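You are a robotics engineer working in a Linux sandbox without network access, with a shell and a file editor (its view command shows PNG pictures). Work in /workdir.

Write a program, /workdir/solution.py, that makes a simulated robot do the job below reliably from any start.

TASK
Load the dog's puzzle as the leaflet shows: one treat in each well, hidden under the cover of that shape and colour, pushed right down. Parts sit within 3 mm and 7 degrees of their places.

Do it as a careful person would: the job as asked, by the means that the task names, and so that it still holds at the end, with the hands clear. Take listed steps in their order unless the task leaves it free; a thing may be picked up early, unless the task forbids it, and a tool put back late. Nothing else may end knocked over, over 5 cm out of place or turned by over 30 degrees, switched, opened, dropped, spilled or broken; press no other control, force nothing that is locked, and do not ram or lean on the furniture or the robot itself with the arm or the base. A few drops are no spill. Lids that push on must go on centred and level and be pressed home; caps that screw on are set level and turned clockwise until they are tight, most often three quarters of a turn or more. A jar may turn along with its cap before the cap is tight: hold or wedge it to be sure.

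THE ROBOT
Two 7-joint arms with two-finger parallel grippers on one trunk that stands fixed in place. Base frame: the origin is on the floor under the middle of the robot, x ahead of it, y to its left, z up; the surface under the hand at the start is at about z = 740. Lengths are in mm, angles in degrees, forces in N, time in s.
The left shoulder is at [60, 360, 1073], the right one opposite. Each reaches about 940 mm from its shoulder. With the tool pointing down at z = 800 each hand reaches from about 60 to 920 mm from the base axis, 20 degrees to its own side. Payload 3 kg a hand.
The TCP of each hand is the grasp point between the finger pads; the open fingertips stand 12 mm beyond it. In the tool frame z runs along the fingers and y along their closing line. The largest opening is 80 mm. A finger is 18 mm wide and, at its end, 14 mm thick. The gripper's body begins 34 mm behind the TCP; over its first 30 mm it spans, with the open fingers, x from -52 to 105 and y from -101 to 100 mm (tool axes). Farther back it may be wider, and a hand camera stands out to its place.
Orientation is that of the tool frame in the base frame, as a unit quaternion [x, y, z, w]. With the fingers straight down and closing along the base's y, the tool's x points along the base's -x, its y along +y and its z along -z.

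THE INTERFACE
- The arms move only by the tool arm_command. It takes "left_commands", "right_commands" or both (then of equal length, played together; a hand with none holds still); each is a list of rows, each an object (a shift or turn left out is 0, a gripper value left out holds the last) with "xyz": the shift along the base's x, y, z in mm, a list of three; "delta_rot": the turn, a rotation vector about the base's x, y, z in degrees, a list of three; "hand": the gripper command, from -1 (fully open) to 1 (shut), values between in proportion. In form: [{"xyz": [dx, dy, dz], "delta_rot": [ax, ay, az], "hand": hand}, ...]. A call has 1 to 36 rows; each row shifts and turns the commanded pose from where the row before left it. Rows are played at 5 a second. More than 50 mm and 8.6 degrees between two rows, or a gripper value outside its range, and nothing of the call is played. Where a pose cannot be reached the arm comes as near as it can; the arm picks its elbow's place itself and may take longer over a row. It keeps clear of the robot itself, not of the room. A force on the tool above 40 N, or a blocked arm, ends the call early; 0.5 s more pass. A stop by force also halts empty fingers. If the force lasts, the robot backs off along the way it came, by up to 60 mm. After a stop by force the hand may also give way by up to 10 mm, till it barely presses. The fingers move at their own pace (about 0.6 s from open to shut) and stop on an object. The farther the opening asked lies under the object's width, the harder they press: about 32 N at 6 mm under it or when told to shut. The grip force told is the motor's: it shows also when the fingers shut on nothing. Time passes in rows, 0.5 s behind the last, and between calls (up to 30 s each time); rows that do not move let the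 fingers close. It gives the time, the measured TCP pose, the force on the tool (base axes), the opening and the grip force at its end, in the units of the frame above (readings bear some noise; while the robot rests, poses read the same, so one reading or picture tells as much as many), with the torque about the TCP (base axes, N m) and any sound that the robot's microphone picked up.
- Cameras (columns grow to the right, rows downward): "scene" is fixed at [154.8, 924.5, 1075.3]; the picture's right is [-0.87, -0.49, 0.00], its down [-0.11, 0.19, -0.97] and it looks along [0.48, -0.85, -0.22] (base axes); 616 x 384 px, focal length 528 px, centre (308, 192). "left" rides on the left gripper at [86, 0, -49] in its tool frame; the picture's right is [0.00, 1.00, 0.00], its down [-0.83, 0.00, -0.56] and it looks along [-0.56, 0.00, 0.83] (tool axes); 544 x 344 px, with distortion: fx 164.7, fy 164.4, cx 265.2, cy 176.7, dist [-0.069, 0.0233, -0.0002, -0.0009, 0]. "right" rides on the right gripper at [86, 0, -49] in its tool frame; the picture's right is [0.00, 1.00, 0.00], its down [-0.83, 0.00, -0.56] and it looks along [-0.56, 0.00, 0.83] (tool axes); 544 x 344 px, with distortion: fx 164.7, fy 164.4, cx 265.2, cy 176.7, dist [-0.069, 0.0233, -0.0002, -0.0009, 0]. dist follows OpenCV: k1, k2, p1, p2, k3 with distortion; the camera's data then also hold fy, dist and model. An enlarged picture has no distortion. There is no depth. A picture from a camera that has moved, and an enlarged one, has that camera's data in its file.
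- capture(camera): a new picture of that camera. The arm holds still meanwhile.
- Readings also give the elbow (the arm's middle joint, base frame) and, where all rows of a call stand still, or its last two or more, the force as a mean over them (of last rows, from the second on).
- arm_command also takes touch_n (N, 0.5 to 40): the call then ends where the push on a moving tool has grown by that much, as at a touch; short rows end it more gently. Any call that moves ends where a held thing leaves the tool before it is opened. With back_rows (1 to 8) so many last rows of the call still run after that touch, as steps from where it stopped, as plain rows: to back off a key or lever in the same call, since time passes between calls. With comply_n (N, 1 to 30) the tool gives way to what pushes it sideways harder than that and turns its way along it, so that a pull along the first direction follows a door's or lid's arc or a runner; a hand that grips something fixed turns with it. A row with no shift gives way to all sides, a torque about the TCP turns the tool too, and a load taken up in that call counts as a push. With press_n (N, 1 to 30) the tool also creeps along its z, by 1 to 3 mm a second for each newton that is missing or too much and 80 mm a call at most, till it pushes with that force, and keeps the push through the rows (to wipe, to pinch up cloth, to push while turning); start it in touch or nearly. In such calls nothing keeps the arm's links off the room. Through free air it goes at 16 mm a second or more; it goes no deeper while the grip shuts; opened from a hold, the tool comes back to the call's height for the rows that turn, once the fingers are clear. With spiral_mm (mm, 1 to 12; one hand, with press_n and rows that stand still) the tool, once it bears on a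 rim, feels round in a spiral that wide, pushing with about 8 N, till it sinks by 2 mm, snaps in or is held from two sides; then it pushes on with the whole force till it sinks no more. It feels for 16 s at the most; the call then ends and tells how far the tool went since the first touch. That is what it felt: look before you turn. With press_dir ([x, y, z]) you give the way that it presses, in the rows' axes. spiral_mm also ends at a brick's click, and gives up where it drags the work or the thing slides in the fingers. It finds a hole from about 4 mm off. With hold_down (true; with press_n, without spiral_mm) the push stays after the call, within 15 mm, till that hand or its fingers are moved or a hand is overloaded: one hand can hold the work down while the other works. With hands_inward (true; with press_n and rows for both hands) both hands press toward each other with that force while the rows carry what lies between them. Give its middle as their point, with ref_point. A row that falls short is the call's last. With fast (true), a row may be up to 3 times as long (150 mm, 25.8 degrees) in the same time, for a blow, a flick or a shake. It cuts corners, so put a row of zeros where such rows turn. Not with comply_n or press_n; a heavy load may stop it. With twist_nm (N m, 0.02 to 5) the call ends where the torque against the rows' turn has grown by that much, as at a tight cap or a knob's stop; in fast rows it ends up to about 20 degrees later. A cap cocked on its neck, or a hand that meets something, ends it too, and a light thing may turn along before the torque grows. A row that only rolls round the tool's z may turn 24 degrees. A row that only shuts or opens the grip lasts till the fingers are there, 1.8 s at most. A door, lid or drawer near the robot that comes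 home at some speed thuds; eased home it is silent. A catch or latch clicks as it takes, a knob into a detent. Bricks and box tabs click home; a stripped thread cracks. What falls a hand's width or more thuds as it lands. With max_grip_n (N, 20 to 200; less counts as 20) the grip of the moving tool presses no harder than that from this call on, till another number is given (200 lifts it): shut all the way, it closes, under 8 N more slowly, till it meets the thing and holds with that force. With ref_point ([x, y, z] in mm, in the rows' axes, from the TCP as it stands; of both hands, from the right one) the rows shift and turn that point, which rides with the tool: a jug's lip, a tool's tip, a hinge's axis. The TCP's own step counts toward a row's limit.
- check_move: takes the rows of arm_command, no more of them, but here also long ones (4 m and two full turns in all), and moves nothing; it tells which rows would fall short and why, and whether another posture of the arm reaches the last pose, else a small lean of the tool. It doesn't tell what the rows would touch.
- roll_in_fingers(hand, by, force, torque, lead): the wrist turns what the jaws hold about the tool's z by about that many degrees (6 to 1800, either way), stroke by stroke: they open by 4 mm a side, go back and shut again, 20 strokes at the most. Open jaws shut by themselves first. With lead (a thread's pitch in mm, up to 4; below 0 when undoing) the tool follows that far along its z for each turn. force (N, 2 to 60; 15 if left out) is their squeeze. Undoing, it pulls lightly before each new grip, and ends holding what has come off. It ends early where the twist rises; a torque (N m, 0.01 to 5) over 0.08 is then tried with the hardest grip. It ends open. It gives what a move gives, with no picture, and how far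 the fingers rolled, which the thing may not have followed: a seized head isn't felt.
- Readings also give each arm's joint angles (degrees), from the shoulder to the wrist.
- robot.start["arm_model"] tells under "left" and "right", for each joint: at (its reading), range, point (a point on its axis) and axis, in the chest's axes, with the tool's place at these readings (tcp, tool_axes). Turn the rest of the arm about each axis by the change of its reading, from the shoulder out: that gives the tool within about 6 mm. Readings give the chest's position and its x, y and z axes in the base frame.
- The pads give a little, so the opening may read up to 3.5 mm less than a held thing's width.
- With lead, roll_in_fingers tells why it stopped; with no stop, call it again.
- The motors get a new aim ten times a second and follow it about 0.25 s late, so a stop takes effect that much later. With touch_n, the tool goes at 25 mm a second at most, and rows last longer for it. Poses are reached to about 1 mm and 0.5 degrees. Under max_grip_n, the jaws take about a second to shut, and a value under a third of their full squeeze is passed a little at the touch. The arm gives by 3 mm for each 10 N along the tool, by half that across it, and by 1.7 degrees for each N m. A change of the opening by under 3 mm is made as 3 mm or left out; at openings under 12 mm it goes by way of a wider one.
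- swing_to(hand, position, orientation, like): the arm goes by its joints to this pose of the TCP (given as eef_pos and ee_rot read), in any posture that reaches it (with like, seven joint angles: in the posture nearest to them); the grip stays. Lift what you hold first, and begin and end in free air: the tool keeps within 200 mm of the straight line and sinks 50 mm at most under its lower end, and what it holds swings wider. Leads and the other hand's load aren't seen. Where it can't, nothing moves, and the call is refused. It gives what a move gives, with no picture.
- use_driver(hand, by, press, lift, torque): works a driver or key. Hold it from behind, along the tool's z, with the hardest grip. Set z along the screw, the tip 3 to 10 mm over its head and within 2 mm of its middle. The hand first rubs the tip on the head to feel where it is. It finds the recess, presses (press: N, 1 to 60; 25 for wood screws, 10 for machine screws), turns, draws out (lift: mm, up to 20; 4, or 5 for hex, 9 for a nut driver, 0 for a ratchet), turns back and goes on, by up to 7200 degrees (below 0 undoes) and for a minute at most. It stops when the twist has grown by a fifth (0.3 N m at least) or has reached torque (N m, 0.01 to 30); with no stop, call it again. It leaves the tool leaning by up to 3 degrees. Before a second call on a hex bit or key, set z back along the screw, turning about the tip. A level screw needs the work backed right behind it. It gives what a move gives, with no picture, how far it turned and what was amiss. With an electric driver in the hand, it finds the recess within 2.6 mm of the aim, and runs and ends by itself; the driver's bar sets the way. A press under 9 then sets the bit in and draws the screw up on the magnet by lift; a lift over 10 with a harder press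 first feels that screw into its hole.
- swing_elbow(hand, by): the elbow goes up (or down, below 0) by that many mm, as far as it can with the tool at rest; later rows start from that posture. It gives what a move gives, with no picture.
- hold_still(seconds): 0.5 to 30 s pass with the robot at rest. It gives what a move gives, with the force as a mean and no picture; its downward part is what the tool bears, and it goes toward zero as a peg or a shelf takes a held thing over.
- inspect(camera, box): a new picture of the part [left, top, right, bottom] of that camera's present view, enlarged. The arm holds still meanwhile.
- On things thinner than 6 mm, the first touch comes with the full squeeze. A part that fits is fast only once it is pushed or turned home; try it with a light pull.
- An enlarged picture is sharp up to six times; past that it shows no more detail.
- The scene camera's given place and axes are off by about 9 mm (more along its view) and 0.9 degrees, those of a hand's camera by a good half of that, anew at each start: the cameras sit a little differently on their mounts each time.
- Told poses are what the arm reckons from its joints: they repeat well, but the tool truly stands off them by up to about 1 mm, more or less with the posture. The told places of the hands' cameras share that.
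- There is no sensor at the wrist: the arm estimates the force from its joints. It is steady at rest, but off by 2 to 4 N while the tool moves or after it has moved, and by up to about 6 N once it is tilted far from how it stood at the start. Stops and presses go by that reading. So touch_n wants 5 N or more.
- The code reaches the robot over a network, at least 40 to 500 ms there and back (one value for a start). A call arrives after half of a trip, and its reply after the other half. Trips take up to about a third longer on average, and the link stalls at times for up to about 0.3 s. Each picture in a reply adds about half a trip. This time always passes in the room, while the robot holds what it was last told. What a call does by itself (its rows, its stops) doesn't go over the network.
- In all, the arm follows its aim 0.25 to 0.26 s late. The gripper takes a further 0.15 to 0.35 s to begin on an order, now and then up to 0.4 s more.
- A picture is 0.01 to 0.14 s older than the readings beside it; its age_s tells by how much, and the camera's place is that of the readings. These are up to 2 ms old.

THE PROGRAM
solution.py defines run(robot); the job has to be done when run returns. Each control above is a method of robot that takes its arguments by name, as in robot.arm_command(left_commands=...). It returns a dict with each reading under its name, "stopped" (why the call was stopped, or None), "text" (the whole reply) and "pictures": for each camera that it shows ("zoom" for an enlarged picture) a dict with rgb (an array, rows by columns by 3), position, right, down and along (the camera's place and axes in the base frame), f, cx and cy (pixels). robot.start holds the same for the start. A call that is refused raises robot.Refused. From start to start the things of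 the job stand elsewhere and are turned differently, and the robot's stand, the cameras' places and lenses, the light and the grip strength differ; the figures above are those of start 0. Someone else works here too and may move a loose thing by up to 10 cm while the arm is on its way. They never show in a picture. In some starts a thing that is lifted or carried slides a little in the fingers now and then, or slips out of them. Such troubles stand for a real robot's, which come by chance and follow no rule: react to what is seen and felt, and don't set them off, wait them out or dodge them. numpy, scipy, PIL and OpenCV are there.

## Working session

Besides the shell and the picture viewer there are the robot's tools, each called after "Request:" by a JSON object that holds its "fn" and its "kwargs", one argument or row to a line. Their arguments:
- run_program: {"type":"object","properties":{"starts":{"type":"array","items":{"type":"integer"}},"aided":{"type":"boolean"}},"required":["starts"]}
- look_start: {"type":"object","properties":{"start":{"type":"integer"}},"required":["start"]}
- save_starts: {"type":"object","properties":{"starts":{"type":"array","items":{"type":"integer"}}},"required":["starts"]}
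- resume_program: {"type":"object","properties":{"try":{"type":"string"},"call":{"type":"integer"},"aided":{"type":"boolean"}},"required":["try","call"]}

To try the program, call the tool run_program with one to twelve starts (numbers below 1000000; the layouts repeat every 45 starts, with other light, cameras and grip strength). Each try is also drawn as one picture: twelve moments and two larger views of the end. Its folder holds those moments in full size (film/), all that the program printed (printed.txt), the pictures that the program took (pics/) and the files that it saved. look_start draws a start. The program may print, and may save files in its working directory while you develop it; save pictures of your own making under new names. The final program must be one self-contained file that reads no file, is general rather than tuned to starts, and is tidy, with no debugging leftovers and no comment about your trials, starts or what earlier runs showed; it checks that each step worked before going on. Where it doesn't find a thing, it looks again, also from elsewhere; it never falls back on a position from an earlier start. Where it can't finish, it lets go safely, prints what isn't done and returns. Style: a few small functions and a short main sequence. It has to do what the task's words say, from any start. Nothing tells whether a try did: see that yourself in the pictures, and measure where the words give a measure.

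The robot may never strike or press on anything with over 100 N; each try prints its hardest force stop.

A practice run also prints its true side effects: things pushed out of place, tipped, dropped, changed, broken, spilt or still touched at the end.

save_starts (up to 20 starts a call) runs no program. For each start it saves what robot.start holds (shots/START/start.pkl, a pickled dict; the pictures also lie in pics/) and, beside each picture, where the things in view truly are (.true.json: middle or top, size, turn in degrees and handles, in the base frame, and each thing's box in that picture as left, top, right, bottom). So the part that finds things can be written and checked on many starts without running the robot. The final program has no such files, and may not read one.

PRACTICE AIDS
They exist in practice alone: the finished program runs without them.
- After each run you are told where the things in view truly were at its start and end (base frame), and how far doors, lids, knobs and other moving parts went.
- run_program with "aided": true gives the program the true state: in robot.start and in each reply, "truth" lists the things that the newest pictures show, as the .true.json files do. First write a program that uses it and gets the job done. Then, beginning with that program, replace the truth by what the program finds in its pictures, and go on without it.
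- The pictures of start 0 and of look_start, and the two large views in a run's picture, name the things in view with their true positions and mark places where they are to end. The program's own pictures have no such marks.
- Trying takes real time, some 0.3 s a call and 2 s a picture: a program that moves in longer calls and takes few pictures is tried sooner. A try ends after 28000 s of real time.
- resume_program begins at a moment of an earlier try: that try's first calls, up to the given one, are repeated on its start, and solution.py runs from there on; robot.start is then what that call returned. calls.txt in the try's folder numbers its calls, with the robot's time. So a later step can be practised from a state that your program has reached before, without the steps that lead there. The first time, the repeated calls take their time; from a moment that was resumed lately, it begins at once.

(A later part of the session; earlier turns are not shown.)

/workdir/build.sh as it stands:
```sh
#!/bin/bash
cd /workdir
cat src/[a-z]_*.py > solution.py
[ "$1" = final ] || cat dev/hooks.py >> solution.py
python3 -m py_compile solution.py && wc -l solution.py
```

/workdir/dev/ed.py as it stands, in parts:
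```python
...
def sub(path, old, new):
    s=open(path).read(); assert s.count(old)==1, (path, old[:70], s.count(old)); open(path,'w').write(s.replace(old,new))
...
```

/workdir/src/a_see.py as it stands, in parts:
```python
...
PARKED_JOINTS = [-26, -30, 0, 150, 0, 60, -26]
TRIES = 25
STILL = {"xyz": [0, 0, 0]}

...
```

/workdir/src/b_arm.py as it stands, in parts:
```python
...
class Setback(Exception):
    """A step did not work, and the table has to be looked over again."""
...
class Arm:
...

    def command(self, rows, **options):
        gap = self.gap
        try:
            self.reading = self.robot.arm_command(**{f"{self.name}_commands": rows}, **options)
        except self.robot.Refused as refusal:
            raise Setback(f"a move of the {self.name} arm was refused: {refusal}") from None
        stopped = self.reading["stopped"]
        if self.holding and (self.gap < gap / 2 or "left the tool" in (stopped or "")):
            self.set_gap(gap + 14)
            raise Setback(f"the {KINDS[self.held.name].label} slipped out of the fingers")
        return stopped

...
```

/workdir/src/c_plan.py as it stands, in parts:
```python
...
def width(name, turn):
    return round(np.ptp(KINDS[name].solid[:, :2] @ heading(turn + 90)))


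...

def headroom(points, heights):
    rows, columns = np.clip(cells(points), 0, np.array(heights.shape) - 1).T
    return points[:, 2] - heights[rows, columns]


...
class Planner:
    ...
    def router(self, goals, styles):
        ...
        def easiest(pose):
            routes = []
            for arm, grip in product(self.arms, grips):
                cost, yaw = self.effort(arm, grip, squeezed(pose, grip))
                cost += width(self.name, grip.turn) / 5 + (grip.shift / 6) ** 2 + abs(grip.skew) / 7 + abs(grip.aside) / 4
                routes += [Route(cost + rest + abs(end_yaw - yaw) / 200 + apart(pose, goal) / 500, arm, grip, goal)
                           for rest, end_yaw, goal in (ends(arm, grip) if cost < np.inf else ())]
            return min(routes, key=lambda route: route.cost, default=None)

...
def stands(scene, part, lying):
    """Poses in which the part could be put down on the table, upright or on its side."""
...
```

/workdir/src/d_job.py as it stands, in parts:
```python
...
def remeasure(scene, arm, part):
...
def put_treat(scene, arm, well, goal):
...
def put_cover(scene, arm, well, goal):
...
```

```bash
cd /workdir && cat src/d_job.py
```

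```text
# ---------------------------------------------------------------- looking the table over

VIEWPOINTS = [(0, 470, 330), (0, 610, 200), (1, 600, -170), (1, 460, -90),
              (0, 430, 90), (0, 580, 540), (1, 520, -380), (0, 700, 30)]


def views(scene):
    """Yields an arm and its picture from one viewpoint after the other."""
    for index, x, y in VIEWPOINTS:
        arm = scene.arms[index]
        travel(scene, arm, [x, y, LOOKOUT, 0, 0])
        yield arm, arm.look()


def go_over_board(scene, arm, twist):
    offset = scene.board[:2, 3] - arm.shoulder[:2]
    spot = arm.shoulder[:2] + offset * min(1, 680 / np.linalg.norm(offset))
    travel(scene, arm, [*spot, 950, arm.bearing(spot) + arm.side * (twist - 25), 0])


def calibrate_camera(scene, arm):
    """Looks at the board from three sides, to correct both the camera's mount and the board's pose."""
    pictures = []
    for twist in (70, 0, -70):
        go_over_board(scene, arm, twist)
        pictures.append(arm.look(moved(scene.board, prism(np.zeros((1, 2)), [(5, 135)]))))
    correction, board, match = calibrate(pictures, scene.board)
    if match < 0.5:
        raise Setback("the wells can't be made out")
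    arm.correction, scene.board = correction, board


def table_like(picture):
    logs = cv2.medianBlur(np.log(picture.rgb.mean(axis=2) + 8), 3)
    grey = np.abs(picture.chroma) < 0.2
    usual = np.nanmedian(picture.spread(np.where(grey, logs, np.nan), level(TABLE))[30:150, 150:350])
    return grey & (np.abs(logs - usual) < 0.3)


def map_table(scene):
    """Finds the board, the leaflets and the parts, and tells bare table from clutter."""
    seen = []
    for view in views(scene):
        seen.append(view)
        pictures = [picture for _, picture in seen]
        if len(seen) >= 4 and (board := spot_board(pictures)) is not None:
            break
    else:
        raise Setback("the board is nowhere to be seen")
    scene.board, scene.loose = board, []
    for arm in reversed(scene.arms):
        calibrate_camera(scene, arm)
    for arm, picture in seen:
        picture.correct(arm.correction)
    scene.leaflets = spot_leaflets(pictures, scene.board)
    find_parts(scene)
    coloured = seen_mean([p.spread(np.abs(p.chroma) > 0.3, level(TABLE + 15)) for p in pictures]) > 0.9
    scene.clutter = coloured & (grown(scene.heights(), 21) <= TABLE)
    scene.bare = seen_mean([picture.spread(table_like(picture), level(TABLE)) for picture in pictures]) > 0.6
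    scene.mapped = True


def guess_parts(scene, picture):
    """Blobs that have the colour and the size of a missing part."""
    ground, taken = tops([moved(scene.board, SLAB)]), grown(scene.heights(), 6) > RIM + 11
    return [Part(name, upright(*GRID[cell], max(ground[cell], TRAY if name == "treat" else TABLE) + kind.half))
            for name, kind in KINDS.items() if scene.missing(name)
            for cell in islice(peaks(spot_parts(picture, name, ground) * ~taken, 0.3, 2 * kind.half), 12)]


def wanted(scene, part, ruled_out=()):
    known = [other for other in [*scene.parts(), *ruled_out] if other.name == part.name]
    return scene.missing(part.name) and all(apart(part.pose, other.pose) > 14 for other in known)


def foreground(scene, picture, centre):
    """The known things that could hide some of a part with that centre."""
    eye = picture.eye(np.eye(4))
    for points in [moved(scene.board, SLAB), *map(scene.rim, WELLS), *map(points_of, scene.parts())]:
        nearest = points[np.linalg.norm((points - centre)[:, :2], axis=1).argmin()]
        if points[:, 2].max() > centre[2] - 5 and (eye - nearest)[:2] @ (nearest - centre)[:2] > 0:
            yield points


def examine(scene, guess):
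    """Looks at a part from as many sides as an arm can get to. Returns its pose, whichever way up, and the match."""
    planner, centre = Planner(scene, guess), guess.pose[:3, 3]

    def aims(arm):
        for twist in (-130, -45, 45, 130):
            yaw = arm.bearing(centre) - 45 * arm.side + twist
            options = [(*centre[:2] - back * heading(yaw), HOVER + 5, yaw, 0) for back in (80, 40, 120, 0, 170)]
            yield from islice((aim for aim in options if planner.strain(arm, 80, *aim) < np.inf), 1)

    arm = max(scene.arms, key=lambda arm: len(list(aims(arm))) + arm.side * centre[1] / 5000)
    pictures = []
    for aim in aims(arm):
        travel(scene, arm, aim)
        arm.set_gap(80)
        pictures.append(picture := arm.look(around(points_of(guess), 26)))
        picture.foreground = list(foreground(scene, picture, centre))
    own_rim = [scene.rim(guess.name)] if guess.name in WELLS else []
    return fit_fallen(pictures, guess.name, guess.pose, own_rim) if pictures else (guess.pose, 0)


def find_parts(scene):
    """Goes from viewpoint to viewpoint until every part that is still to be loaded has been measured."""
    ruled_out = []
    for arm, picture in views(scene):
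        guesses = guess_parts(scene, picture)
        for guess in guesses:
            if wanted(scene, guess) and guess.name not in scene.handled - {"treat"}:
                pose, match = fit_standing(arm.look(around(points_of(guess), 18)), guess.name, guess.pose)
                if match > 0.7 and wanted(scene, Part(guess.name, pose)):
                    scene.loose.append(Part(guess.name, pose))
        for guess in guesses:
            is_clutter = scene.clutter[tuple(cells(guess.pose[:2, 3]))]
            if wanted(scene, guess, ruled_out) and guess.name in scene.handled and not is_clutter:
                pose, match = examine(scene, guess)
                if match > 0.4 and wanted(scene, Part(guess.name, pose)):
                    scene.loose.append(Part(guess.name, pose, examined=True))
                ruled_out.append(guess)
        if not any(map(scene.missing, KINDS)):
            break


# ---------------------------------------------------------------- measuring and checking

def glare(picture, part):
    """A cover's upper half, where it is seen at so flat an angle that it mirrors the room."""
    eye = picture.eye(upright(*part.pose[:3, 3]))
    points = points_of(part) - part.pose[:3, 3]
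    flat = part.name != "treat" and eye[2] - KINDS[part.name].half < np.hypot(*eye[:2])
    return [points[points[:, 2] > 0] * [1.05, 1.05, 1] + part.pose[:3, 3]] if flat else []


def measure(picture, part, sigma=(6, 6, 2, 0.2, 0.2, 8), axes=np.eye(4), in_the_way=()):
    """The part as this picture shows it near the pose where it is expected, or None."""
    pose = part.pose
    for reaches in ([14, 8], [4, 2, 1.5]):
        hidden = [*in_the_way, *glare(picture, Part(part.name, pose))]
        pose, match = fit([picture], [(part.name, KINDS[part.name].solid)], pose, sigma, reaches, axes, hidden)
    return Part(part.name, pose) if match > 0.5 else None


def remeasure(scene, arm, part):
    if part.examined:
        return part
    picture = arm.look(around(points_of(part), 16))
    if not (seen := measure(picture, part)):
        raise Setback(f"the {KINDS[part.name].label} is not where it was")
    if part.name != "treat" and hollow_below([picture], part.name, seen.pose) < -0.15:
        scene.handled.add(part.name)
        raise Setback(f"the {KINDS[part.name].label} is the wrong way up")
    scene.loose = [seen if other is part else other for other in scene.loose]
    return seen


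def measure_well(scene, picture, well, in_the_way=()):
    """The pose of the well's floor as this picture shows it, or None."""
    pose, match = fit([picture], [(well, KINDS[well].rim)], scene.floor(well), [4, 4, 0.7, 0.1, 0.1, 0.7],
                      [10, 5, 3, 2, 1.5], in_the_way=in_the_way)
    return pose if match > 0.4 else None


def misfit(picture, name, floor, in_the_way):
    """The x, y and yaw by which the picture shows a part to be off its seat on that floor, or None."""
    expected = Part(name, floor @ upright(0, 0, KINDS[name].half))
    seen = measure(picture, expected, (6, 6, 0.2, 0.2, 0.2, 8 if name == "treat" else 1), in_the_way=in_the_way)
    return seen and (*(seen.pose - floor)[:2, 3], wrap(yaw_of(seen.pose) - yaw_of(floor), 90))


def within(error, slack):
    return error is not None and np.hypot(*error[:2]) < slack and abs(error[2]) < 2 + 1.5 * slack


def look_into(scene, arm, name, well):
    """Looks at a well from where the arm stands, and returns the misfit of that part in it."""
    part, rim = points_of(Part(name, scene.seat(name, well))), scene.rim(well)
    picture = arm.look(around(np.vstack([rim, part]), 10))
    covers = [points_of(other) for other in scene.parts() if other.name != "treat"]
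    floor = measure_well(scene, picture, well, [part, *covers])
    return None if floor is None else misfit(picture, name, floor, [rim] * (name == well))


def review(scene):
    """Looks at the loaded wells once more, from up to three sides, and takes back the steps that no longer hold."""
    arm, covers = scene.arms[0], [part for part in scene.parts() if part.name != "treat"]
    doubts = [(name, well) for name, well in sorted(scene.loaded)
              if name != "treat" or all(apart(cover.pose, scene.floor(well)) > 55 for cover in covers)]
    for twist in (0, 70, -70):
        if doubts:
            go_over_board(scene, arm, twist)
            doubts = [(name, well) for name, well in doubts
                      if not within(look_into(scene, arm, name, well), 2.2 if name == "treat" else 5)]
    scene.loaded -= set(doubts)


# ---------------------------------------------------------------- handling the parts

def drag(scene, part):
    """Draws a part that can't be gripped where it is toward open table."""
    if not (route := plan_drag(scene, part)):
        raise Setback(f"the {KINDS[part.name].label} is out of reach")
    arm = route.arm
    travel(scene, arm, at_height(route.start, max(route.start[2] + 45, HOVER)))
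    arm.set_gap(80)
    scene.handled.add(part.name)
    lower(arm, route.start, route.start[2] - 2)
    depth = arm.aim[2] - 2
    arm.move(at_height(route.start, depth), at_height(route.end, depth), stride=4, touch_n=20)
    raise Setback(f"the {KINDS[part.name].label} could not be gripped where it was and has been drawn aside")


def pick(scene, part, seat):
    """Grips the part, measuring it anew from over it and before the fingers close. Returns the route to take."""
    for _ in range(3):
        route, expected = plan(scene, part, seat) or drag(scene, part), part.pose
        arm, gap = route.arm, opening(part, route.grip)
        travel(scene, arm, at_height(taking_aim(part.pose, route.grip), HOVER))
        arm.set_gap(gap)
        part = remeasure(scene, arm, part)
        if apart(part.pose, expected) < 8:
            break
    aim = taking_aim(part.pose, route.grip)
    arm.go(at_height(aim, HOVER), at_height(aim, aim[2] + 45), stride=25)
    arm.go(aim, stride=8, touch_n=9)
    part = remeasure(scene, arm, part)
    aim = taking_aim(part.pose, route.grip)
    if np.linalg.norm(aim[:3] - arm.aim[:3]) > 1.5:
        arm.go(aim, stride=2, touch_n=9)
    arm.shut()
    scene.handled.add(part.name)
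    arm.held, arm.taken_from = Part(part.name, np.linalg.inv(grip_pose(part.pose, route.grip)) @ part.pose), part.pose
    if abs(arm.gap - width(part.name, route.grip.turn)) > 8:
        arm.set_gap(gap)
        raise Setback(f"the fingers did not get hold of the {KINDS[part.name].label}")
    arm.holding = True
    scene.loose = [other for other in scene.loose if other is not part]
    return route


def in_hand(arm):
    return Part(arm.held.name, arm.tool @ arm.held.pose)


def aim_for(arm, goal):
    """The aim that brings the held part to the goal."""
    aim = aim_of(goal @ np.linalg.inv(arm.held.pose))
    aim[:3] += (goal - tool_pose(aim) @ arm.held.pose)[:3, 3]
    return aim


def lower(arm, aim, z):
    """Goes down over the aim to that height, or until the held part touches."""
    arm.go(at_height(aim, arm.aim[2]), stride=15)
    arm.go(at_height(aim, aim[2] + 22), stride=8, touch_n=12)
    arm.move(at_height(aim, z), stride=1.5, touch_n=6)


def release(arm, rise):
    """Lets go and rises. A part that has clung to a finger is first rocked loose on the table."""
    aim, rock = arm.aim, [0, 0, 0, 0, 25]
    arm.set_gap(arm.gap + 14)
    if arm.clinging:
        arm.move(aim + rock, aim - rock, aim, press_n=12, press_dir=[0, 0, -1])
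    arm.lift(aim[2] + rise)
    arm.check_empty()


def set_down(scene, arm, goal):
    name, aim = arm.held.name, aim_for(arm, goal)
    travel(scene, arm, at_height(aim, aim[2] + 45))
    lower(arm, aim, aim[2] - 4)
    release(arm, 80)
    scene.loose.append(Part(name, goal))


def spare_place(scene, arm):
    """A pose on the bare table for the held part, the same way up as it was taken; else the one it came from."""
    planner, rest = Planner(scene, in_hand(arm)), arm.taken_from.copy()
    rest[:3, 3] = 0, 0, TABLE - (KINDS[arm.held.name].solid @ rest[2, :3]).min()
    goals = [upright(*spot, 0, yaw) @ rest for spot in scene.free_spots(None) for yaw in range(0, 360, 30)]
    strains = [planner.strain(arm, round(arm.gap) + 14, *aim_for(arm, goal)) for goal in goals]
    return goals[np.argmin(strains)] if np.isfinite(strains).any() else arm.taken_from


def line_up(scene, arm, well, goal):
    """Carries the held part over its well and measures both. Returns the picture, the well's floor and the aim."""
    name, aim = arm.held.name, aim_for(arm, goal)
    travel(scene, arm, at_height(aim, max(HOVER, aim[2] + 5.2 * KINDS[name].half)))
    picture = arm.look(np.vstack([around(points_of(in_hand(arm)), 3), around(scene.rim(well), 8)]))
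    if not (seen := measure(picture, in_hand(arm), (4, 0.7, 3, 0.7, 4, 1), axes=arm.tool)):
        raise Setback(f"the {KINDS[name].label} sits badly in the fingers")
    arm.held = Part(name, np.linalg.inv(arm.tool) @ seen.pose)
    floor = measure_well(scene, picture, well, [points_of(seen)])
    if floor is None or apart(floor, scene.floor(well)) > 5:
        scene.mapped = False
        raise Setback(f"the {well} well is not where it was")
    seats = alike(name, floor @ upright(0, 0, KINDS[name].half))
    return picture, floor, aim_for(arm, min(seats, key=lambda seat: abs(wrap(yaw_of(seat) - yaw_of(goal)))))


def slide(arm, aim, shift):
    """Takes the treat again where the hand let go of it, and slides it over the well's floor."""
    arm.set_gap(width("treat", 0) + 14)
    arm.go(at_height(aim, aim[2] + 14), stride=25)
    arm.go(aim, stride=4, touch_n=9)
    arm.shut()
    arm.move(arm.aim + [*shift, 0, 0, 0], stride=1, touch_n=9)


def put_treat(scene, arm, well, goal):
    _, _, aim = line_up(scene, arm, well, goal)
    lower(arm, aim, depth := max(aim[2] - 0.7, RIM + 13.5))
    if arm.aim[2] > depth + 7:
        raise Setback(f"something is in the way in the {well} well")
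    for slack in (1, 1.2, 1.5, 1.8):
        aim = at_height(arm.aim, depth)
        release(arm, 68)
        if within(error := look_into(scene, arm, "treat", well), slack):
            return
        if slack == 1.8 or not within(error, 5):
            raise Setback(f"the treat is not squarely in the {well} well")
        slide(arm, aim, -np.array(error[:2]))


def put_cover(scene, arm, well, goal):
    for _ in range(3):
        picture, floor, aim = line_up(scene, arm, well, goal)
        if not within(misfit(picture, "treat", floor, [points_of(in_hand(arm))]), 2.8):
            scene.loaded.discard(("treat", well))
            raise Setback(f"the treat is no longer in the middle of the {well} well")
        lower(arm, aim, aim[2] - 0.7)
        if aim[2] + 1 < arm.aim[2] < aim[2] + 13:
            arm.press(10)
        if arm.aim[2] < aim[2] + 5.5:
            release(arm, 35)
            return push_home(arm, well, floor)
    raise Setback(f"the {well} cover does not go into its well")


def push_home(arm, well, floor):
    """Presses on the cover with the closed fingertips, harder each time, until it is felt to be right down."""
    aim = np.array([*floor[:2, 3], BOARD + 2 * KINDS[well].half, *arm.aim[3:]])
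    aim[:3] -= 12 * tool_pose(aim)[:3, 2] - [0, 0, 9 * abs(np.sin(np.radians(aim[4])))]
    arm.move(at_height(aim, aim[2] + 14), at_height(aim, aim[2] - 2), stride=2.5, touch_n=7)
    for force in (14, 22, 30):
        arm.press(force)
        if (high := arm.aim[2] - aim[2]) < 1.5:
            break
    arm.lift()
    if abs(high) > 2.5:
        raise Setback(f"the {well} cover is not right down")


# ---------------------------------------------------------------- the job

def load(scene, name, well):
    """Does one step of the leaflet, or brings its part nearer to where the step can be done."""
    if scene.missing(name):
        find_parts(scene)
    seat, parts = scene.seat(name, well), [part for part in scene.loose if part.name == name]
    if not parts:
        raise Setback(f"no {KINDS[name].label} was found")
    route = pick(scene, min(parts, key=lambda part: apart(part.pose, seat)), seat)
    if apart(route.goal, seat) > 1:
        set_down(scene, route.arm, route.goal)
    else:
        (put_treat if name == "treat" else put_cover)(scene, route.arm, well, route.goal)
        scene.loaded.add((name, well))


def clear_hands(scene):
    """Puts down what a hand still holds, and raises both."""
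    for arm in scene.arms:
        if arm.holding:
            set_down(scene, arm, spare_place(scene, arm))
            scene.loose.pop()  # it may not be the way up that it was taken for
        arm.lift()
        if arm.held:
            arm.check_empty()


def recover(scene, name):
    """Makes sure of the board, of where the parts of that kind are now, and of what is in the wells."""
    clear_hands(scene)
    scene.loose = [part for part in scene.loose if part.name != name]
    (find_parts if scene.mapped else map_table)(scene)
    review(scene)


def run(robot):
    scene, tries, unsure = Scene(robot), Counter(), True
    while scene.to_do() and tries[step := scene.to_do()[0]] < TRIES:
        tries[step] += 1
        if tries[step] > 3:
            scene.handled.add(step[0])
        try:
            if unsure:
                recover(scene, step[0])
            unsure = False
            load(scene, *scene.to_do()[0])
            if not scene.to_do():
                review(scene)
        except Setback as setback:
            print(f"Looking again: {setback}.")
            unsure = True
    with suppress(Setback):
        clear_hands(scene)
        for arm in scene.arms:
            park(scene, arm)
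    for name, well in scene.to_do():
        print(f"Not done: the {KINDS[name].label} is not in the {well} well.")
```

```bash
cd /workdir && ./build.sh final && awk 'length>120{print FILENAME": "FNR": "length}' src/*.py; python3 -m pyflakes solution.py 2>&1 | head; python3 - <<'E'
import ast,re,collections
src=open('solution.py').read()
t=ast.parse(src)
names=collections.Counter(re.findall(r'[A-Za-z_]\w*',src))
for n in ast.walk(t):
    if isinstance(n,(ast.FunctionDef,ast.ClassDef)) and names[n.name]<2: print('unused',n.name)
    if isinstance(n,ast.Name) and isinstance(n.ctx,ast.Store) and names[n.id]<2: print('unused var',n.id,n.lineno)
    if isinstance(n,ast.Attribute) and isinstance(n.ctx,ast.Store) and names[n.attr]<2: print('unused attr',n.attr,n.lineno)
for f in ast.walk(t):
    if isinstance(f,ast.FunctionDef):
        loads={n.id for n in ast.walk(f) if isinstance(n,ast.Name) and isinstance(n.ctx,ast.Load)}
        st={n.id for n in ast.walk(f) if isinstance(n,ast.Name) and isinstance(n.ctx,ast.Store)}|{a.arg for a in f.args.args}
        u=st-loads-{'_','self'}
        if u: print(f.name,u)
fs=[(f.end_lineno-f.lineno+1,f.name) for f in ast.walk(t) if isinstance(f,ast.FunctionDef)]
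print(len(fs),sorted(fs)[-10:])
E
cat dev/hooks.py; cat dev/ed.py; ls runs | tail -30
```

```text
1262 solution.py
src/c_plan.py: 176: 122
python3.13: No module named pyflakes
unused run
147 [(18, 'spot_leaflets'), (19, 'examine'), (19, 'find_parts'), (19, 'plan_drag'), (19, 'router'), (21, 'map_table'), (22, 'run'), (22, 'solve'), (24, '__init__'), (26, 'pick')]


# ==== development hooks
import time as _time, pickle as _pickle, traceback as _tb
np.set_printoptions(suppress=True, linewidth=220, precision=1)
_P0 = [None]; _LOG = open("log.txt", "w"); _N = [0]; _R = [None]; _SHOTS = []
def _log(*a): print(*a, file=_LOG, flush=True)
def _p(m): return np.r_[m[:3, 3], yaw_of(m), tilt_of(m)]
_fit = fit
def fit(pictures, solids, pose, sigma, reaches, *a, **k):
    out, match = _fit(pictures, solids, pose, sigma, reaches, *a, **k)
    if reaches[-1] > 5: _P0[0] = pose; return out, match
    if _P0[0] is not None: pose, _P0[0] = _P0[0], None
    who = _tb.extract_stack(limit=4)
    if who[-2].name not in ("fit_standing", "<listcomp>", "<genexpr>", "fits"):
        p = pictures[0]
        _log("   fit", who[-3].name, who[-2].name, solids[0][0], _p(pose), "d", _p(out) - _p(pose), "match %.2f" % match, "pic", p.n)
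        _draw(p, [(n, moved(out, s)) for n, s in solids], "%.2f" % match)
    return out, match
def _draw(p, solids, text):
    if not hasattr(p, "im"): p.im = np.ascontiguousarray(p.rgb[..., ::-1].astype(np.uint8)); p.k = 0
    for n, s in solids:
        cv2.polylines(p.im, [cv2.convexHull((np.clip(p.pixels(s) - .5, -2000, 2000) * 16).astype(np.int32))], True, (255, 255, 255), 1, cv2.LINE_AA, 4)
    p.k += 1; cv2.putText(p.im, solids[0][0] + " " + text, (380, 18 * p.k), 0, .5, (0, 255, 255), 1)
    cv2.imwrite("o%03d.jpg" % p.n, p.im)
_fs = fit_standing
def fit_standing(picture, name, pose):
    out, match = _fs(picture, name, pose)
    _log("   standing", name, _p(pose), "->", _p(out), "match %.2f" % match, "pic", picture.n); _draw(picture, [(name, moved(out, KINDS[name].solid))], "%.2f" % match)
    return out, match
_ff = fit_fallen
def fit_fallen(pictures, name, pose, w):
    out, match = _ff(pictures, name, pose, w); _P0[0] = None
    _log("   fallen", name, _p(pose), "->", _p(out), "match %.2f" % match, "pics", [p.n for p in pictures])
    for p in pictures: _draw(p, [(name, moved(out, KINDS[name].solid)), (name, moved(out, KINDS[name].lip if name != "treat" else CUBE))], "%.2f" % match)
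    return out, match
_wi = within
def within(error, slack):
    r = _wi(error, slack); _log("   sits", None if error is None else np.array(error), slack, bool(r)); return r
_look = Arm.look
def look(self, points=None):
    p = _look(self, points); _N[0] += 1; p.n = _N[0]
    _SHOTS.append(dict(n=p.n, arm=self.name, shot=p.shot, correction=self.correction, tool=p.tool, gap=p.gap, cast=p.cast, truth=_T[0]))
    if points is None: cv2.imwrite("o%03d.jpg" % p.n, p.rgb[..., ::-1].astype(np.uint8)); _log("   wide", p.n)
    return p
Arm.look = look
_T = [None]
_cmd = Arm.command
def command(self, rows, **o):
    try: return _cmd(self, rows, **o)
    finally:
        r = self.reading; _T[0] = r.get("truth")
        _log("  %s t%.0f n%d" % (self.name[0].upper(), r["clock"], len(rows)), o or "", self.aim, "gap", self.gap, "F", r[self.name + "_ft_force"], "J", np.round(r[self.name + "_joint angles"]).astype(int), (r["stopped"] or "")[:110])
Arm.command = command
def _trace(name, show):
    f = globals()[name]
    def g(*a, **k):
        _log(name, show(*a, **k)); return f(*a, **k)
    globals()[name] = g
_trace("load", lambda s, n, w: (n, w)); _trace("recover", lambda s, n: n); _trace("review", lambda s: ""); _trace("set_down", lambda s, a, g: _p(g)); _trace("find_parts", lambda s: "")
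_trace("lower", lambda a, aim, z: (aim, round(z, 1))); _trace("push_home", lambda a, w, g: ""); _trace("slide", lambda a, aim, d: d)
_st = Arm.straighten
def straighten(self):
    _st(self); _log("STRAIGHTEN", self.name, np.round(self.reading[self.name + "_joint angles"]))
Arm.straighten = straighten
_plan = plan
def plan(scene, part, seat):
    r = _plan(scene, part, seat); _log(" plan", part.name, _p(part.pose), *((r.arm.name, tuple(r.grip), "goal", _p(r.goal), "cost %.1f" % r.cost) if r else ["NONE"])); return r
_pd = plan_drag
def plan_drag(scene, part):
    r = _pd(scene, part); _log(" plan drag", *((r.arm.name, r.start, r.end, "cost %.1f" % r.cost) if r else ["NONE"])); return r
_cal = calibrate
def calibrate(p, b):
    c, b, m = _cal(p, b); _log("calibrate", c[:3, 3], _p(b), m); return c, b, m
_si = Setback.__init__
def _init(self, m): _si(self, m); _log("SETBACK", m, "pic", _N[0])
Setback.__init__ = _init
_sc = Scene.__init__
def _sinit(self, robot): _sc(self, robot); _R[0] = self
Scene.__init__ = _sinit
_run = run
def run(robot):
    t0 = _time.time()
    try: _run(robot)
    finally:
        s = _R[0]; _log("END", len(s.loaded), "pics", _N[0], "real", round(_time.time() - t0), "leaflets", [_p(l) for l in s.leaflets])
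        _pickle.dump(dict(shots=_SHOTS, board=s.board, leaflets=s.leaflets, bare=s.bare, clutter=s.clutter), open("shots.pkl", "wb"))
A,B,C,D=['/workdir/src/%s.py'%n for n in ('a_see','b_arm','c_plan','d_job')]
def sub(path, old, new):
    s=open(path).read(); assert s.count(old)==1, (path, old[:70], s.count(old)); open(path,'w').write(s.replace(old,new))
def redef(path, name, new):
    """replace a top-level def (or an indented method if name starts with spaces)"""
    import re
    s=open(path).read(); ind=name[:len(name)-len(name.lstrip())]
    m=re.search(r'^%sdef %s\(.*?(?=^\n{1,2}%s\S|^\n\n\S|\Z)'%(ind,name.strip(),ind),s,re.S|re.M) if ind else re.search(r'^def %s\(.*?(?=^\n\n\S|\Z)'%name,s,re.S|re.M)
    assert m,name
    open(path,'w').write(s[:m.start()]+new+s[m.end():])
019_start16
019_start20
019_start21
019_start23
019_start30
020_start30
020_start31
020_start34
020_start38
021_start30
022_start30
023_start30
024_start30
025_start30
026_start30
027_start30
028_start30
029_start30
030_start30
031_start10
031_start2
031_start3
031_start6
031_start7
031_start8
032_start10
033_start12
033_start13
033_start15
033_start17
```

```bash
cd /workdir && cp -r src /tmp/src_before_tidy && python3 - <<'E'
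import sys; sys.path.insert(0,'dev')
from ed import *
sub(C,"""                cost += width(self.name, grip.turn) / 5 + (grip.shift / 6) ** 2 + abs(grip.skew) / 7 + abs(grip.aside) / 4
""","""                cost += width(self.name, grip.turn) / 5 + insecurity(grip)
""")
sub(C,"""def headroom(points, heights):""","""def insecurity(grip):
    return (grip.shift / 6) ** 2 + abs(grip.skew) / 7 + abs(grip.aside) / 4


def headroom(points, heights):""")
sub(B,"""        try:
            self.reading = self.robot.arm_command(**{f"{self.name}_commands": rows}, **options)
        except self.robot.Refused as refusal:
            raise Setback(f"a move of the {self.name} arm was refused: {refusal}") from None
""","""        self.reading = self.robot.arm_command(**{f"{self.name}_commands": rows}, **options)
""")
sub(B,"""    def command(self, rows, **options):
""","""    def command(self, rows, **options):
        \"\"\"Plays these rows, makes sure that a held part is still held, and tells why the arm stopped, if it did.\"\"\"
""")
sub(D,"        except Setback as setback:","        except (Setback, robot.Refused) as setback:")
sub(D,"    with suppress(Setback):","    with suppress(Setback, robot.Refused):")
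sub(D,"""def put_treat(scene, arm, well, goal):
""","""def put_treat(scene, arm, well, goal):
    \"\"\"Stands the treat in the well's middle, and corrects it until it is seen to sit there.\"\"\"
""")
sub(D,"for slack in (1, 1.2, 1.5, 1.8):","for slack in TREAT_SLACKS:")
sub(D,"if slack == 1.8 or","if slack == TREAT_SLACKS[-1] or")
sub(A,"TRIES = 25\n","TREAT_SLACKS = 1, 1.2, 1.5, 1.8\nTRIES = 25\n")
sub(D,"""def put_cover(scene, arm, well, goal):
""","""def put_cover(scene, arm, well, goal):
    \"\"\"Makes sure of the treat, sets the cover over it and pushes it home.\"\"\"
""")
sub(D,"""def remeasure(scene, arm, part):
""","""def remeasure(scene, arm, part):
    \"\"\"The part as it is seen now, from where the arm stands.\"\"\"
""")
E
./build.sh && awk 'length>120{print FILENAME": "FNR": "length}' src/*.py
```

```text
1355 solution.py
```

Request:
{"fn": "run_program", "kwargs": {
  "starts": [0,18,19,22,24,25]
}}

```text
start 0: the program ran to its end; ended at 507 s after 283 calls; force stops 0; side effects: none; picture: runs/034_start0/film.png
truly, at the start (base frame, mm): puzzle board middle [612.0, 217.0, 759.0], turned 162.0 degrees; dog treat middle [641.0, 494.0, 753.0], turned -92.0 degrees; red round cover middle [636.0, -67.0, 759.0], turned -1.0 degrees; dog treat middle [648.0, 442.0, 753.0], turned -89.0 degrees; blue square cover middle [726.0, 18.0, 759.0], turned 60.0 degrees; dog treat middle [705.0, 503.0, 753.0], turned -75.0 degrees; yellow hexagonal cover middle [502.0, -9.0, 759.0], turned 42.0 degrees; dog treat middle [712.0, 451.0, 753.0], turned -80.0 degrees; green oval cover middle [679.0, -157.0, 759.0], turned 91.0 degrees; dog treat middle [773.0, 486.0, 753.0], turned -92.0 degrees; purple arched cover middle [600.0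, 0.0, 759.0], turned -2.0 degrees; feeder cover middle [670.0, -305.0, 754.0], turned -90.0 degrees; ant moat middle [815.0, -295.0, 753.0], turned -90.0 degrees; hanger rod middle [815.0, -390.0, 795.0], turned 90.0 degrees; nectar dish middle [690.0, -530.0, 774.0], turned -90.0 degrees
truly, at the end (base frame, mm): puzzle board middle [612.0, 217.0, 759.0], turned 162.0 degrees; dog treat middle [508.0, 208.0, 779.0], turned -109.0 degrees; red round cover middle [690.0, 149.0, 789.0], turned 7.0 degrees; dog treat middle [690.0, 150.0, 779.0], turned -108.0 degrees; blue square cover middle [600.0, 179.0, 789.0], turned 72.0 degrees; dog treat middle [575.0, 272.0, 779.0], turned -108.0 degrees; yellow hexagonal cover middle [511.0, 208.0, 789.0], turned 42.0 degrees; dog treat middle [600.0, 179.0, 779.0], turned -108.0 degrees; green oval cover middle [675.0, 240.0, 789.0], turned 162.0 degrees; dog treat middle [674.0, 241.0, 779.0], turned -108.0 degrees; purple arched cover middle [577.0, 272.0, 789.0], turned 162.0 degrees; nectar dish middle [690.0, -530.0, 774.0], turned -90.0 degrees; feeder flower middle [585.0, -765.0, 746.0], turned -67.0 degrees; feeder flower middle [655.0, -695.0, 746.0], turned -21.0 degrees

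start 18: the program ran to its end; ended at 502 s after 301 calls; force stops 0; side effects: none; picture: runs/034_start18/film.png
truly, at the start (base frame, mm): puzzle board middle [630.0, 51.0, 759.0], turned 28.0 degrees; dog treat middle [558.0, 363.0, 753.0], turned -109.0 degrees; red round cover middle [834.0, -272.0, 759.0], turned 68.0 degrees; dog treat middle [550.0, 312.0, 753.0], turned -105.0 degrees; blue square cover middle [781.0, -161.0, 759.0], turned 105.0 degrees; dog treat middle [622.0, 353.0, 753.0], turned -91.0 degrees; yellow hexagonal cover middle [502.0, -161.0, 759.0], turned -72.0 degrees; dog treat middle [614.0, 302.0, 753.0], turned -97.0 degrees; green oval cover middle [691.0, -279.0, 759.0], turned -178.0 degrees; dog treat middle [683.0, 318.0, 753.0], turned -108.0 degrees; purple arched cover middle [671.0, -192.0, 759.0], turned 106.0 degrees; treat plate middle [618.0, 327.0, 746.0], turned -99.0 degrees; feeder cover middle [670.0, -405.0, 754.0], turned -90.0 degrees
truly, at the end (base frame, mm): puzzle board middle [630.0, 51.0, 759.0], turned 28.0 degrees; dog treat middle [604.0, -9.0, 779.0], turned -152.0 degrees; red round cover middle [527.0, 42.0, 789.0], turned 94.0 degrees; dog treat middle [611.0, 87.0, 779.0], turned -62.0 degrees; blue square cover middle [611.0, 88.0, 789.0], turned 118.0 degrees; dog treat middle [695.0, 39.0, 779.0], turned -62.0 degrees; yellow hexagonal cover middle [694.0, 132.0, 789.0], turned -92.0 degrees; dog treat middle [526.0, 42.0, 779.0], turned -152.0 degrees; green oval cover middle [604.0, -10.0, 789.0], turned -152.0 degrees; dog treat middle [695.0, 132.0, 779.0], turned -152.0 degrees; purple arched cover middle [695.0, 40.0, 789.0], turned 28.0 degrees; feeder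 cover middle [670.0, -405.0, 754.0], turned -90.0 degrees; treat plate middle [618.0, 327.0, 746.0], turned -99.0 degrees; nectar dish middle [690.0, -630.0, 774.0], turned -90.0 degrees
Looking again: the left arm did not get where it was sent.

start 19: the program ran to its end; ended at 517 s after 301 calls; force stops 0; side effects: none; picture: runs/034_start19/film.png
truly, at the start (base frame, mm): puzzle board middle [669.0, 101.0, 759.0], turned -85.0 degrees; dog treat middle [565.0, 422.0, 753.0], turned -111.0 degrees; red round cover middle [629.0, -226.0, 759.0], turned 158.0 degrees; dog treat middle [554.0, 371.0, 753.0], turned -108.0 degrees; blue square cover middle [766.0, -184.0, 759.0], turned 117.0 degrees; dog treat middle [628.0, 409.0, 753.0], turned -94.0 degrees; yellow hexagonal cover middle [441.0, -54.0, 759.0], turned -136.0 degrees; dog treat middle [618.0, 358.0, 753.0], turned -100.0 degrees; green oval cover middle [504.0, -278.0, 759.0], turned 155.0 degrees; dog treat middle [687.0, 371.0, 753.0], turned -111.0 degrees; purple arched cover middle [589.0, -152.0, 759.0], turned 69.0 degrees; feeder cover middle [620.0, -405.0, 754.0], turned -90.0 degrees; puzzle leaflet middle [914.0, 142.0, 873.0], turned -94.0 degrees; treat plate middle [623.0, 384.0, 746.0], turned -102.0 degrees; ant moat middle [765.0, -395.0, 753.0], turned -90.0 degrees
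truly, at the end (base frame, mm): puzzle board middle [669.0, 101.0, 759.0], turned -85.0 degrees; dog treat middle [622.0, 149.0, 779.0], turned -85.0 degrees; red round cover middle [700.0, 200.0, 789.0], turned 166.0 degrees; dog treat middle [718.0, 11.0, 779.0], turned -85.0 degrees; blue square cover middle [709.0, 104.0, 789.0], turned 95.0 degrees; dog treat middle [633.0, 46.0, 779.0], turned -85.0 degrees; yellow hexagonal cover middle [717.0, 10.0, 789.0], turned -145.0 degrees; dog treat middle [708.0, 106.0, 779.0], turned -85.0 degrees; green oval cover middle [623.0, 149.0, 789.0], turned -84.0 degrees; dog treat middle [699.0, 199.0, 779.0], turned -85.0 degrees; purple arched cover middle [633.0, 47.0, 789.0], turned -85.0 degrees; feeder cover middle [620.0, -405.0, 754.0], turned -90.0 degrees; nectar dish middle [640.0, -630.0, 774.0], turned -90.0 degrees; treat plate middle [623.0, 384.0, 746.0], turned -102.0 degrees

start 22: the program ran to its end; ended at 524 s after 289 calls; force stops 0; side effects: none; picture: runs/034_start22/film.png
truly, at the start (base frame, mm): puzzle board middle [631.0, 56.0, 759.0], turned 3.0 degrees; dog treat middle [688.0, 393.0, 753.0], turned -134.0 degrees; red round cover middle [706.0, -224.0, 759.0], turned 140.0 degrees; dog treat middle [659.0, 350.0, 753.0], turned -130.0 degrees; blue square cover middle [741.0, -105.0, 759.0], turned 169.0 degrees; dog treat middle [742.0, 356.0, 753.0], turned -117.0 degrees; yellow hexagonal cover middle [563.0, -134.0, 759.0], turned 58.0 degrees; dog treat middle [713.0, 313.0, 753.0], turned -122.0 degrees; green oval cover middle [521.0, -327.0, 759.0], turned 93.0 degrees; dog treat middle [781.0, 298.0, 753.0], turned -134.0 degrees; purple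 arched cover middle [713.0, -309.0, 759.0], turned -65.0 degrees; feeder cover middle [670.0, -455.0, 754.0], turned -90.0 degrees
truly, at the end (base frame, mm): puzzle board middle [631.0, 56.0, 759.0], turned 3.0 degrees; dog treat middle [580.0, 11.0, 779.0], turned -177.0 degrees; red round cover middle [534.0, 91.0, 789.0], turned 148.0 degrees; dog treat middle [684.0, 18.0, 779.0], turned -87.0 degrees; blue square cover middle [629.0, 96.0, 789.0], turned -177.0 degrees; dog treat middle [724.0, 100.0, 779.0], turned -87.0 degrees; yellow hexagonal cover middle [724.0, 100.0, 789.0], turned 63.0 degrees; dog treat middle [533.0, 92.0, 779.0], turned -87.0 degrees; green oval cover middle [581.0, 12.0, 789.0], turned 3.0 degrees; dog treat middle [628.0, 97.0, 779.0], turned -177.0 degrees; purple arched cover middle [685.0, 17.0, 789.0], turned 3.0 degrees; feeder cover middle [670.0, -455.0, 754.0], turned -90.0 degrees

start 24: the program ran to its end; ended at 473 s after 290 calls; force stops 0; side effects: none; picture: runs/034_start24/film.png
truly, at the start (base frame, mm): puzzle board middle [628.0, 171.0, 759.0], turned -97.0 degrees; dog treat middle [583.0, 482.0, 753.0], turned -78.0 degrees; red round cover middle [714.0, -50.0, 759.0], turned 140.0 degrees; dog treat middle [603.0, 434.0, 753.0], turned -74.0 degrees; blue square cover middle [739.0, -145.0, 759.0], turned 44.0 degrees; dog treat middle [644.0, 507.0, 753.0], turned -61.0 degrees; yellow hexagonal cover middle [428.0, -63.0, 759.0], turned -14.0 degrees; dog treat middle [663.0, 459.0, 753.0], turned -66.0 degrees; green oval cover middle [596.0, -165.0, 759.0], turned 68.0 degrees; dog treat middle [714.0, 507.0, 753.0], turned -78.0 degrees; purple arched cover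 middle [629.0, -34.0, 759.0], turned 32.0 degrees; feeder cover middle [670.0, -305.0, 754.0], turned -90.0 degrees; ant moat middle [815.0, -295.0, 753.0], turned -90.0 degrees; hanger rod middle [815.0, -390.0, 795.0], turned 90.0 degrees; treat plate middle [653.0, 483.0, 746.0], turned -68.0 degrees; nectar dish middle [690.0, -530.0, 774.0], turned -90.0 degrees
truly, at the end (base frame, mm): puzzle board middle [628.0, 171.0, 759.0], turned -97.0 degrees; dog treat middle [656.0, 72.0, 779.0], turned -97.0 degrees; red round cover middle [680.0, 261.0, 789.0], turned 127.0 degrees; dog treat middle [679.0, 261.0, 779.0], turned -97.0 degrees; blue square cover middle [669.0, 166.0, 789.0], turned 83.0 degrees; dog treat middle [581.0, 126.0, 779.0], turned -97.0 degrees; yellow hexagonal cover middle [656.0, 72.0, 789.0], turned -37.0 degrees; dog treat middle [668.0, 166.0, 779.0], turned -97.0 degrees; green oval cover middle [594.0, 228.0, 789.0], turned 83.0 degrees; dog treat middle [593.0, 228.0, 779.0], turned -97.0 degrees; purple arched cover middle [581.0, 125.0, 789.0], turned -97.0 degrees; treat plate middle [653.0, 483.0, 746.0], turned -68.0 degrees; nectar dish middle [690.0, -530.0, 774.0], turned -90.0 degrees; feeder flower middle [585.0, -765.0, 746.0], turned -67.0 degrees; feeder flower middle [655.0, -695.0, 746.0], turned -21.0 degrees
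Looking again: the treat is not where it was.

start 25: the program ran to its end; ended at 505 s after 304 calls; force stops 0; side effects: none; picture: runs/034_start25/film.png
truly, at the start (base frame, mm): puzzle board middle [548.0, 127.0, 759.0], turned -171.0 degrees; dog treat middle [469.0, 390.0, 753.0], turned -109.0 degrees; red round cover middle [706.0, -189.0, 759.0], turned -91.0 degrees; dog treat middle [461.0, 338.0, 753.0], turned -105.0 degrees; blue square cover middle [813.0, -66.0, 759.0], turned -11.0 degrees; dog treat middle [534.0, 379.0, 753.0], turned -92.0 degrees; yellow hexagonal cover middle [429.0, -97.0, 759.0], turned -173.0 degrees; dog treat middle [525.0, 328.0, 753.0], turned -97.0 degrees; green oval cover middle [441.0, -215.0, 759.0], turned -52.0 degrees; dog treat middle [594.0, 344.0, 753.0], turned -109.0 degrees; purple arched cover middle [651.0, -92.0, 759.0], turned -74.0 degrees; feeder cover middle [620.0, -405.0, 754.0], turned -90.0 degrees; puzzle leaflet middle [899.0, 195.0, 873.0], turned -85.0 degrees; ant moat middle [765.0, -395.0, 753.0], turned -90.0 degrees; treat plate middle [530.0, 354.0, 746.0], turned -99.0 degrees; hanger rod middle [765.0, -490.0, 795.0], turned 90.0 degrees
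truly, at the end (base frame, mm): puzzle board middle [548.0, 127.0, 759.0], turned -171.0 degrees; dog treat middle [592.0, 177.0, 779.0], turned -81.0 degrees; red round cover middle [648.0, 101.0, 789.0], turned -80.0 degrees; dog treat middle [460.0, 74.0, 779.0], turned -82.0 degrees; blue square cover middle [554.0, 87.0, 789.0], turned 8.0 degrees; dog treat middle [491.0, 160.0, 779.0], turned -81.0 degrees; yellow hexagonal cover middle [459.0, 73.0, 789.0], turned -171.0 degrees; dog treat middle [553.0, 88.0, 779.0], turned -82.0 degrees; green oval cover middle [593.0, 175.0, 789.0], turned 9.0 degrees; dog treat middle [648.0, 102.0, 779.0], turned -82.0 degrees; purple arched cover middle [491.0, 160.0, 789.0], turned -171.0 degrees; treat plate middle [530.0, 354.0, 746.0], turned -99.0 degrees; feeder cover middle [620.0, -405.0, 754.0], turned -90.0 degrees; nectar dish middle [640.0, -630.0, 774.0], turned -90.0 degrees
```

```bash
cd /workdir && ls runs/034_start0 | grep -v '^o[0-9]' ; cat > dev/score.py <<'E'
"""stdin: lines 'start bx by byaw | 5 treats x,y,z,yaw | red blue yellow green purple x,y,z,yaw'"""
import sys, numpy as np
W={"red":(-95,41),"blue":(0,41),"yellow":(95,41),"green":(-52,-41),"purple":(52,-40.5)}
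P={"red":None,"blue":90,"yellow":60,"green":180,"purple":360}
for line in sys.stdin:
    if not line.strip(): continue
    h,t,c=line.split('|'); s,bx,by,a=map(float,h.split())
    T=np.array([[float(v) for v in p.split(',')] for p in t.split()]); C=np.array([[float(v) for v in p.split(',')] for p in c.split()])
    R=np.array([[np.cos(np.radians(a)),-np.sin(np.radians(a))],[np.sin(np.radians(a)),np.cos(np.radians(a))]])
    te,ce,cy=[],[],[]
    for (n,w),cc in zip(W.items(),C):
        p=R@w+[bx,by]; te.append(np.linalg.norm(T[:,:2]-p,axis=1).min()); ce.append(np.linalg.norm(cc[:2]-p))
        cy.append(0 if P[n] is None else (cc[3]-a+P[n]/2)%P[n]-P[n]/2)
    print(int(s),'treat',np.round(te,1),'z',set(T[:,2].tolist()),'cover',np.round(ce,1),'z',set(C[:,2].tolist()),'yaw',cy)
E
python3 dev/score.py <<'E'
0 612 217 162 | 508,208,779 690,150,779 575,272,779 600,179,779 674,241,779 | 690,149,789,7 600,179,789,72 511,208,789,42 675,240,789,162 577,272,789,162
18 630 51 28 | 604,-9,779 611,87,779 695,39,779 526,42,779 695,132,779 | 527,42,789,94 611,88,789,118 694,132,789,-92 604,-10,789,-152 695,40,789,28
19 669 101 -85 | 622,149,779 718,11,779 633,46,779 708,106,779 699,199,779 | 700,200,789,166 709,104,789,95 717,10,789,-145 623,149,789,-84 633,47,789,-85
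22 631 56 3 | 580,11,779 684,18,779 724,100,779 533,92,779 628,97,779 | 534,91,789,148 629,96,789,-177 724,100,789,63 581,12,789,3 685,17,789,3
24 628 171 -97 | 656,72,779 679,261,779 581,126,779 668,166,779 593,228,779 | 680,261,789,127 669,166,789,83 656,72,789,-37 594,228,789,83 581,125,789,-97
25 548 127 -171 | 592,177,779 460,74,779 491,160,779 553,88,779 648,102,779 | 648,101,789,-80 554,87,789,8 459,73,789,-171 593,175,789,9 491,160,789,-171
E
grep -B8 -A3 SETBACK runs/034_start18/log.txt | cut -c1-220; grep -h "sits\|slide" runs/034_start0/log.txt
```

```text
calls.txt
film
film.png
log.txt
pics
printed.txt
shots.pkl
solution.py
0 treat [1.4 1.2 1.2 1.1 0.4] z {779.0} cover [0.5 1.2 2.1 0.9 2. ] z {789.0} yaw [0, np.float64(0.0), np.float64(0.0), np.float64(0.0), np.float64(0.0)]
18 treat [1.1 0.3 0.4 0.9 0.7] z {779.0} cover [0.6 0.8 0.7 0.8 0.4] z {789.0} yaw [0, np.float64(0.0), np.float64(0.0), np.float64(0.0), np.float64(0.0)]
19 treat [2.6 2.3 1.1 1.6 0.4] z {779.0} cover [1.8 1.  1.1 0.7 1.3] z {789.0} yaw [0, np.float64(0.0), np.float64(0.0), np.float64(1.0), np.float64(0.0)]
22 treat [1.  0.9 1.9 1.8 1.1] z {779.0} cover [1.  1.  1.9 0.4 1.3] z {789.0} yaw [0, np.float64(0.0), np.float64(0.0), np.float64(0.0), np.float64(0.0)]
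24 treat [1.5 0.7 1.2 0.8 1.7] z {779.0} cover [0.8 0.3 1.2 0.5 0.8] z {789.0} yaw [0, np.float64(0.0), np.float64(0.0), np.float64(0.0), np.float64(0.0)]
25 treat [0.7 2.1 2.4 1.7 1.3] z {779.0} cover [0.4 0.6 2.1 0.6 1.3] z {789.0} yaw [0, np.float64(-1.0), np.float64(0.0), np.float64(0.0), np.float64(0.0)]
review 
load ('treat', 'red')
 plan treat [549.4 311.5 753.  -15.6   0. ] left (270, 0, 0, 0, 0) goal [527.3  42.8 779.   27.8   0. ] cost 4.4
  L t72 n20  [ 549.7  311.4  859.9 -105.3    0.2] gap 80.0 F [1.0, -0.9, 2.2] J [ -2  12   8 139  -3  29 -98] 
  L t74 n1  [ 549.7  311.4  859.9 -105.3    0.2] gap 38.3 F [1.0, -1.0, 2.2] J [ -2  12   8 139  -3  29 -98] 
   fit remeasure measure treat [549.4 311.5 753.  -15.6   0. ] d [ 1.1 -0.   0.4  0.1  0. ] match 1.00 pic 22
  L t76 n6  [ 549.9  311.8  809.4 -105.8   -0.3] gap 38.3 F [0.0, 0.7, 1.6] J [ -1  20   6 138  -6  22 -95] 
  L t78 n8 {'touch_n': 9} [ 550.8  311.5  773.5 -105.3    0.2] gap 38.3 F [-0.3, -0.8, 3.8] J [ -1  26   6 137  -7  18 -94] stopped in row 6 (left hand): the force on the tool changed by as much as was asked; the command
SETBACK the left arm did not get where it was sent pic 22
recover treat
  L t80 n5  [ 550.5  311.2  860.  -105.3    0.2] gap 38.3 F [0.3, 0.1, 1.9] J [ -4  12   9 139  -4  29 -97] 
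find_parts 
   sits [-0.2  0.3 -0.3] 1 True
   sits [0.8 0.7 0.1] 1 False
   sits [0.8 0.7 0.1] 5 True
slide [-0.8 -0.7]
   sits [0.1 0.  0.1] 1.2 True
   sits [-0.9 -0.2 -0.7] 1 True
   sits [-0.6  0.5  0.1] 1 True
   sits [-1.9 -0.1  0.3] 1 False
   sits [-1.9 -0.1  0.3] 5 True
slide [1.9 0.1]
   sits [-0.6  0.1  0.3] 1.2 True
   sits [0.2 0.  0.6] 2.8 True
   sits [0.3 1.1 0.2] 2.8 True
   sits [-1.4 -0.5 -1.4] 2.8 True
   sits [-0.4  0.3 -0.7] 2.8 True
   sits [-0.6  0.1 -0.1] 2.8 True
   sits [ 0.8 -0.2  0.2] 5 True
   sits [ 0.4  0.1 -0. ] 5 True
   sits None 5 False
   sits [0.1 0.4 0. ] 5 True
   sits [ 0.7 -1.1  0.2] 5 True
   sits [1.1 0.6 0.1] 5 True
```

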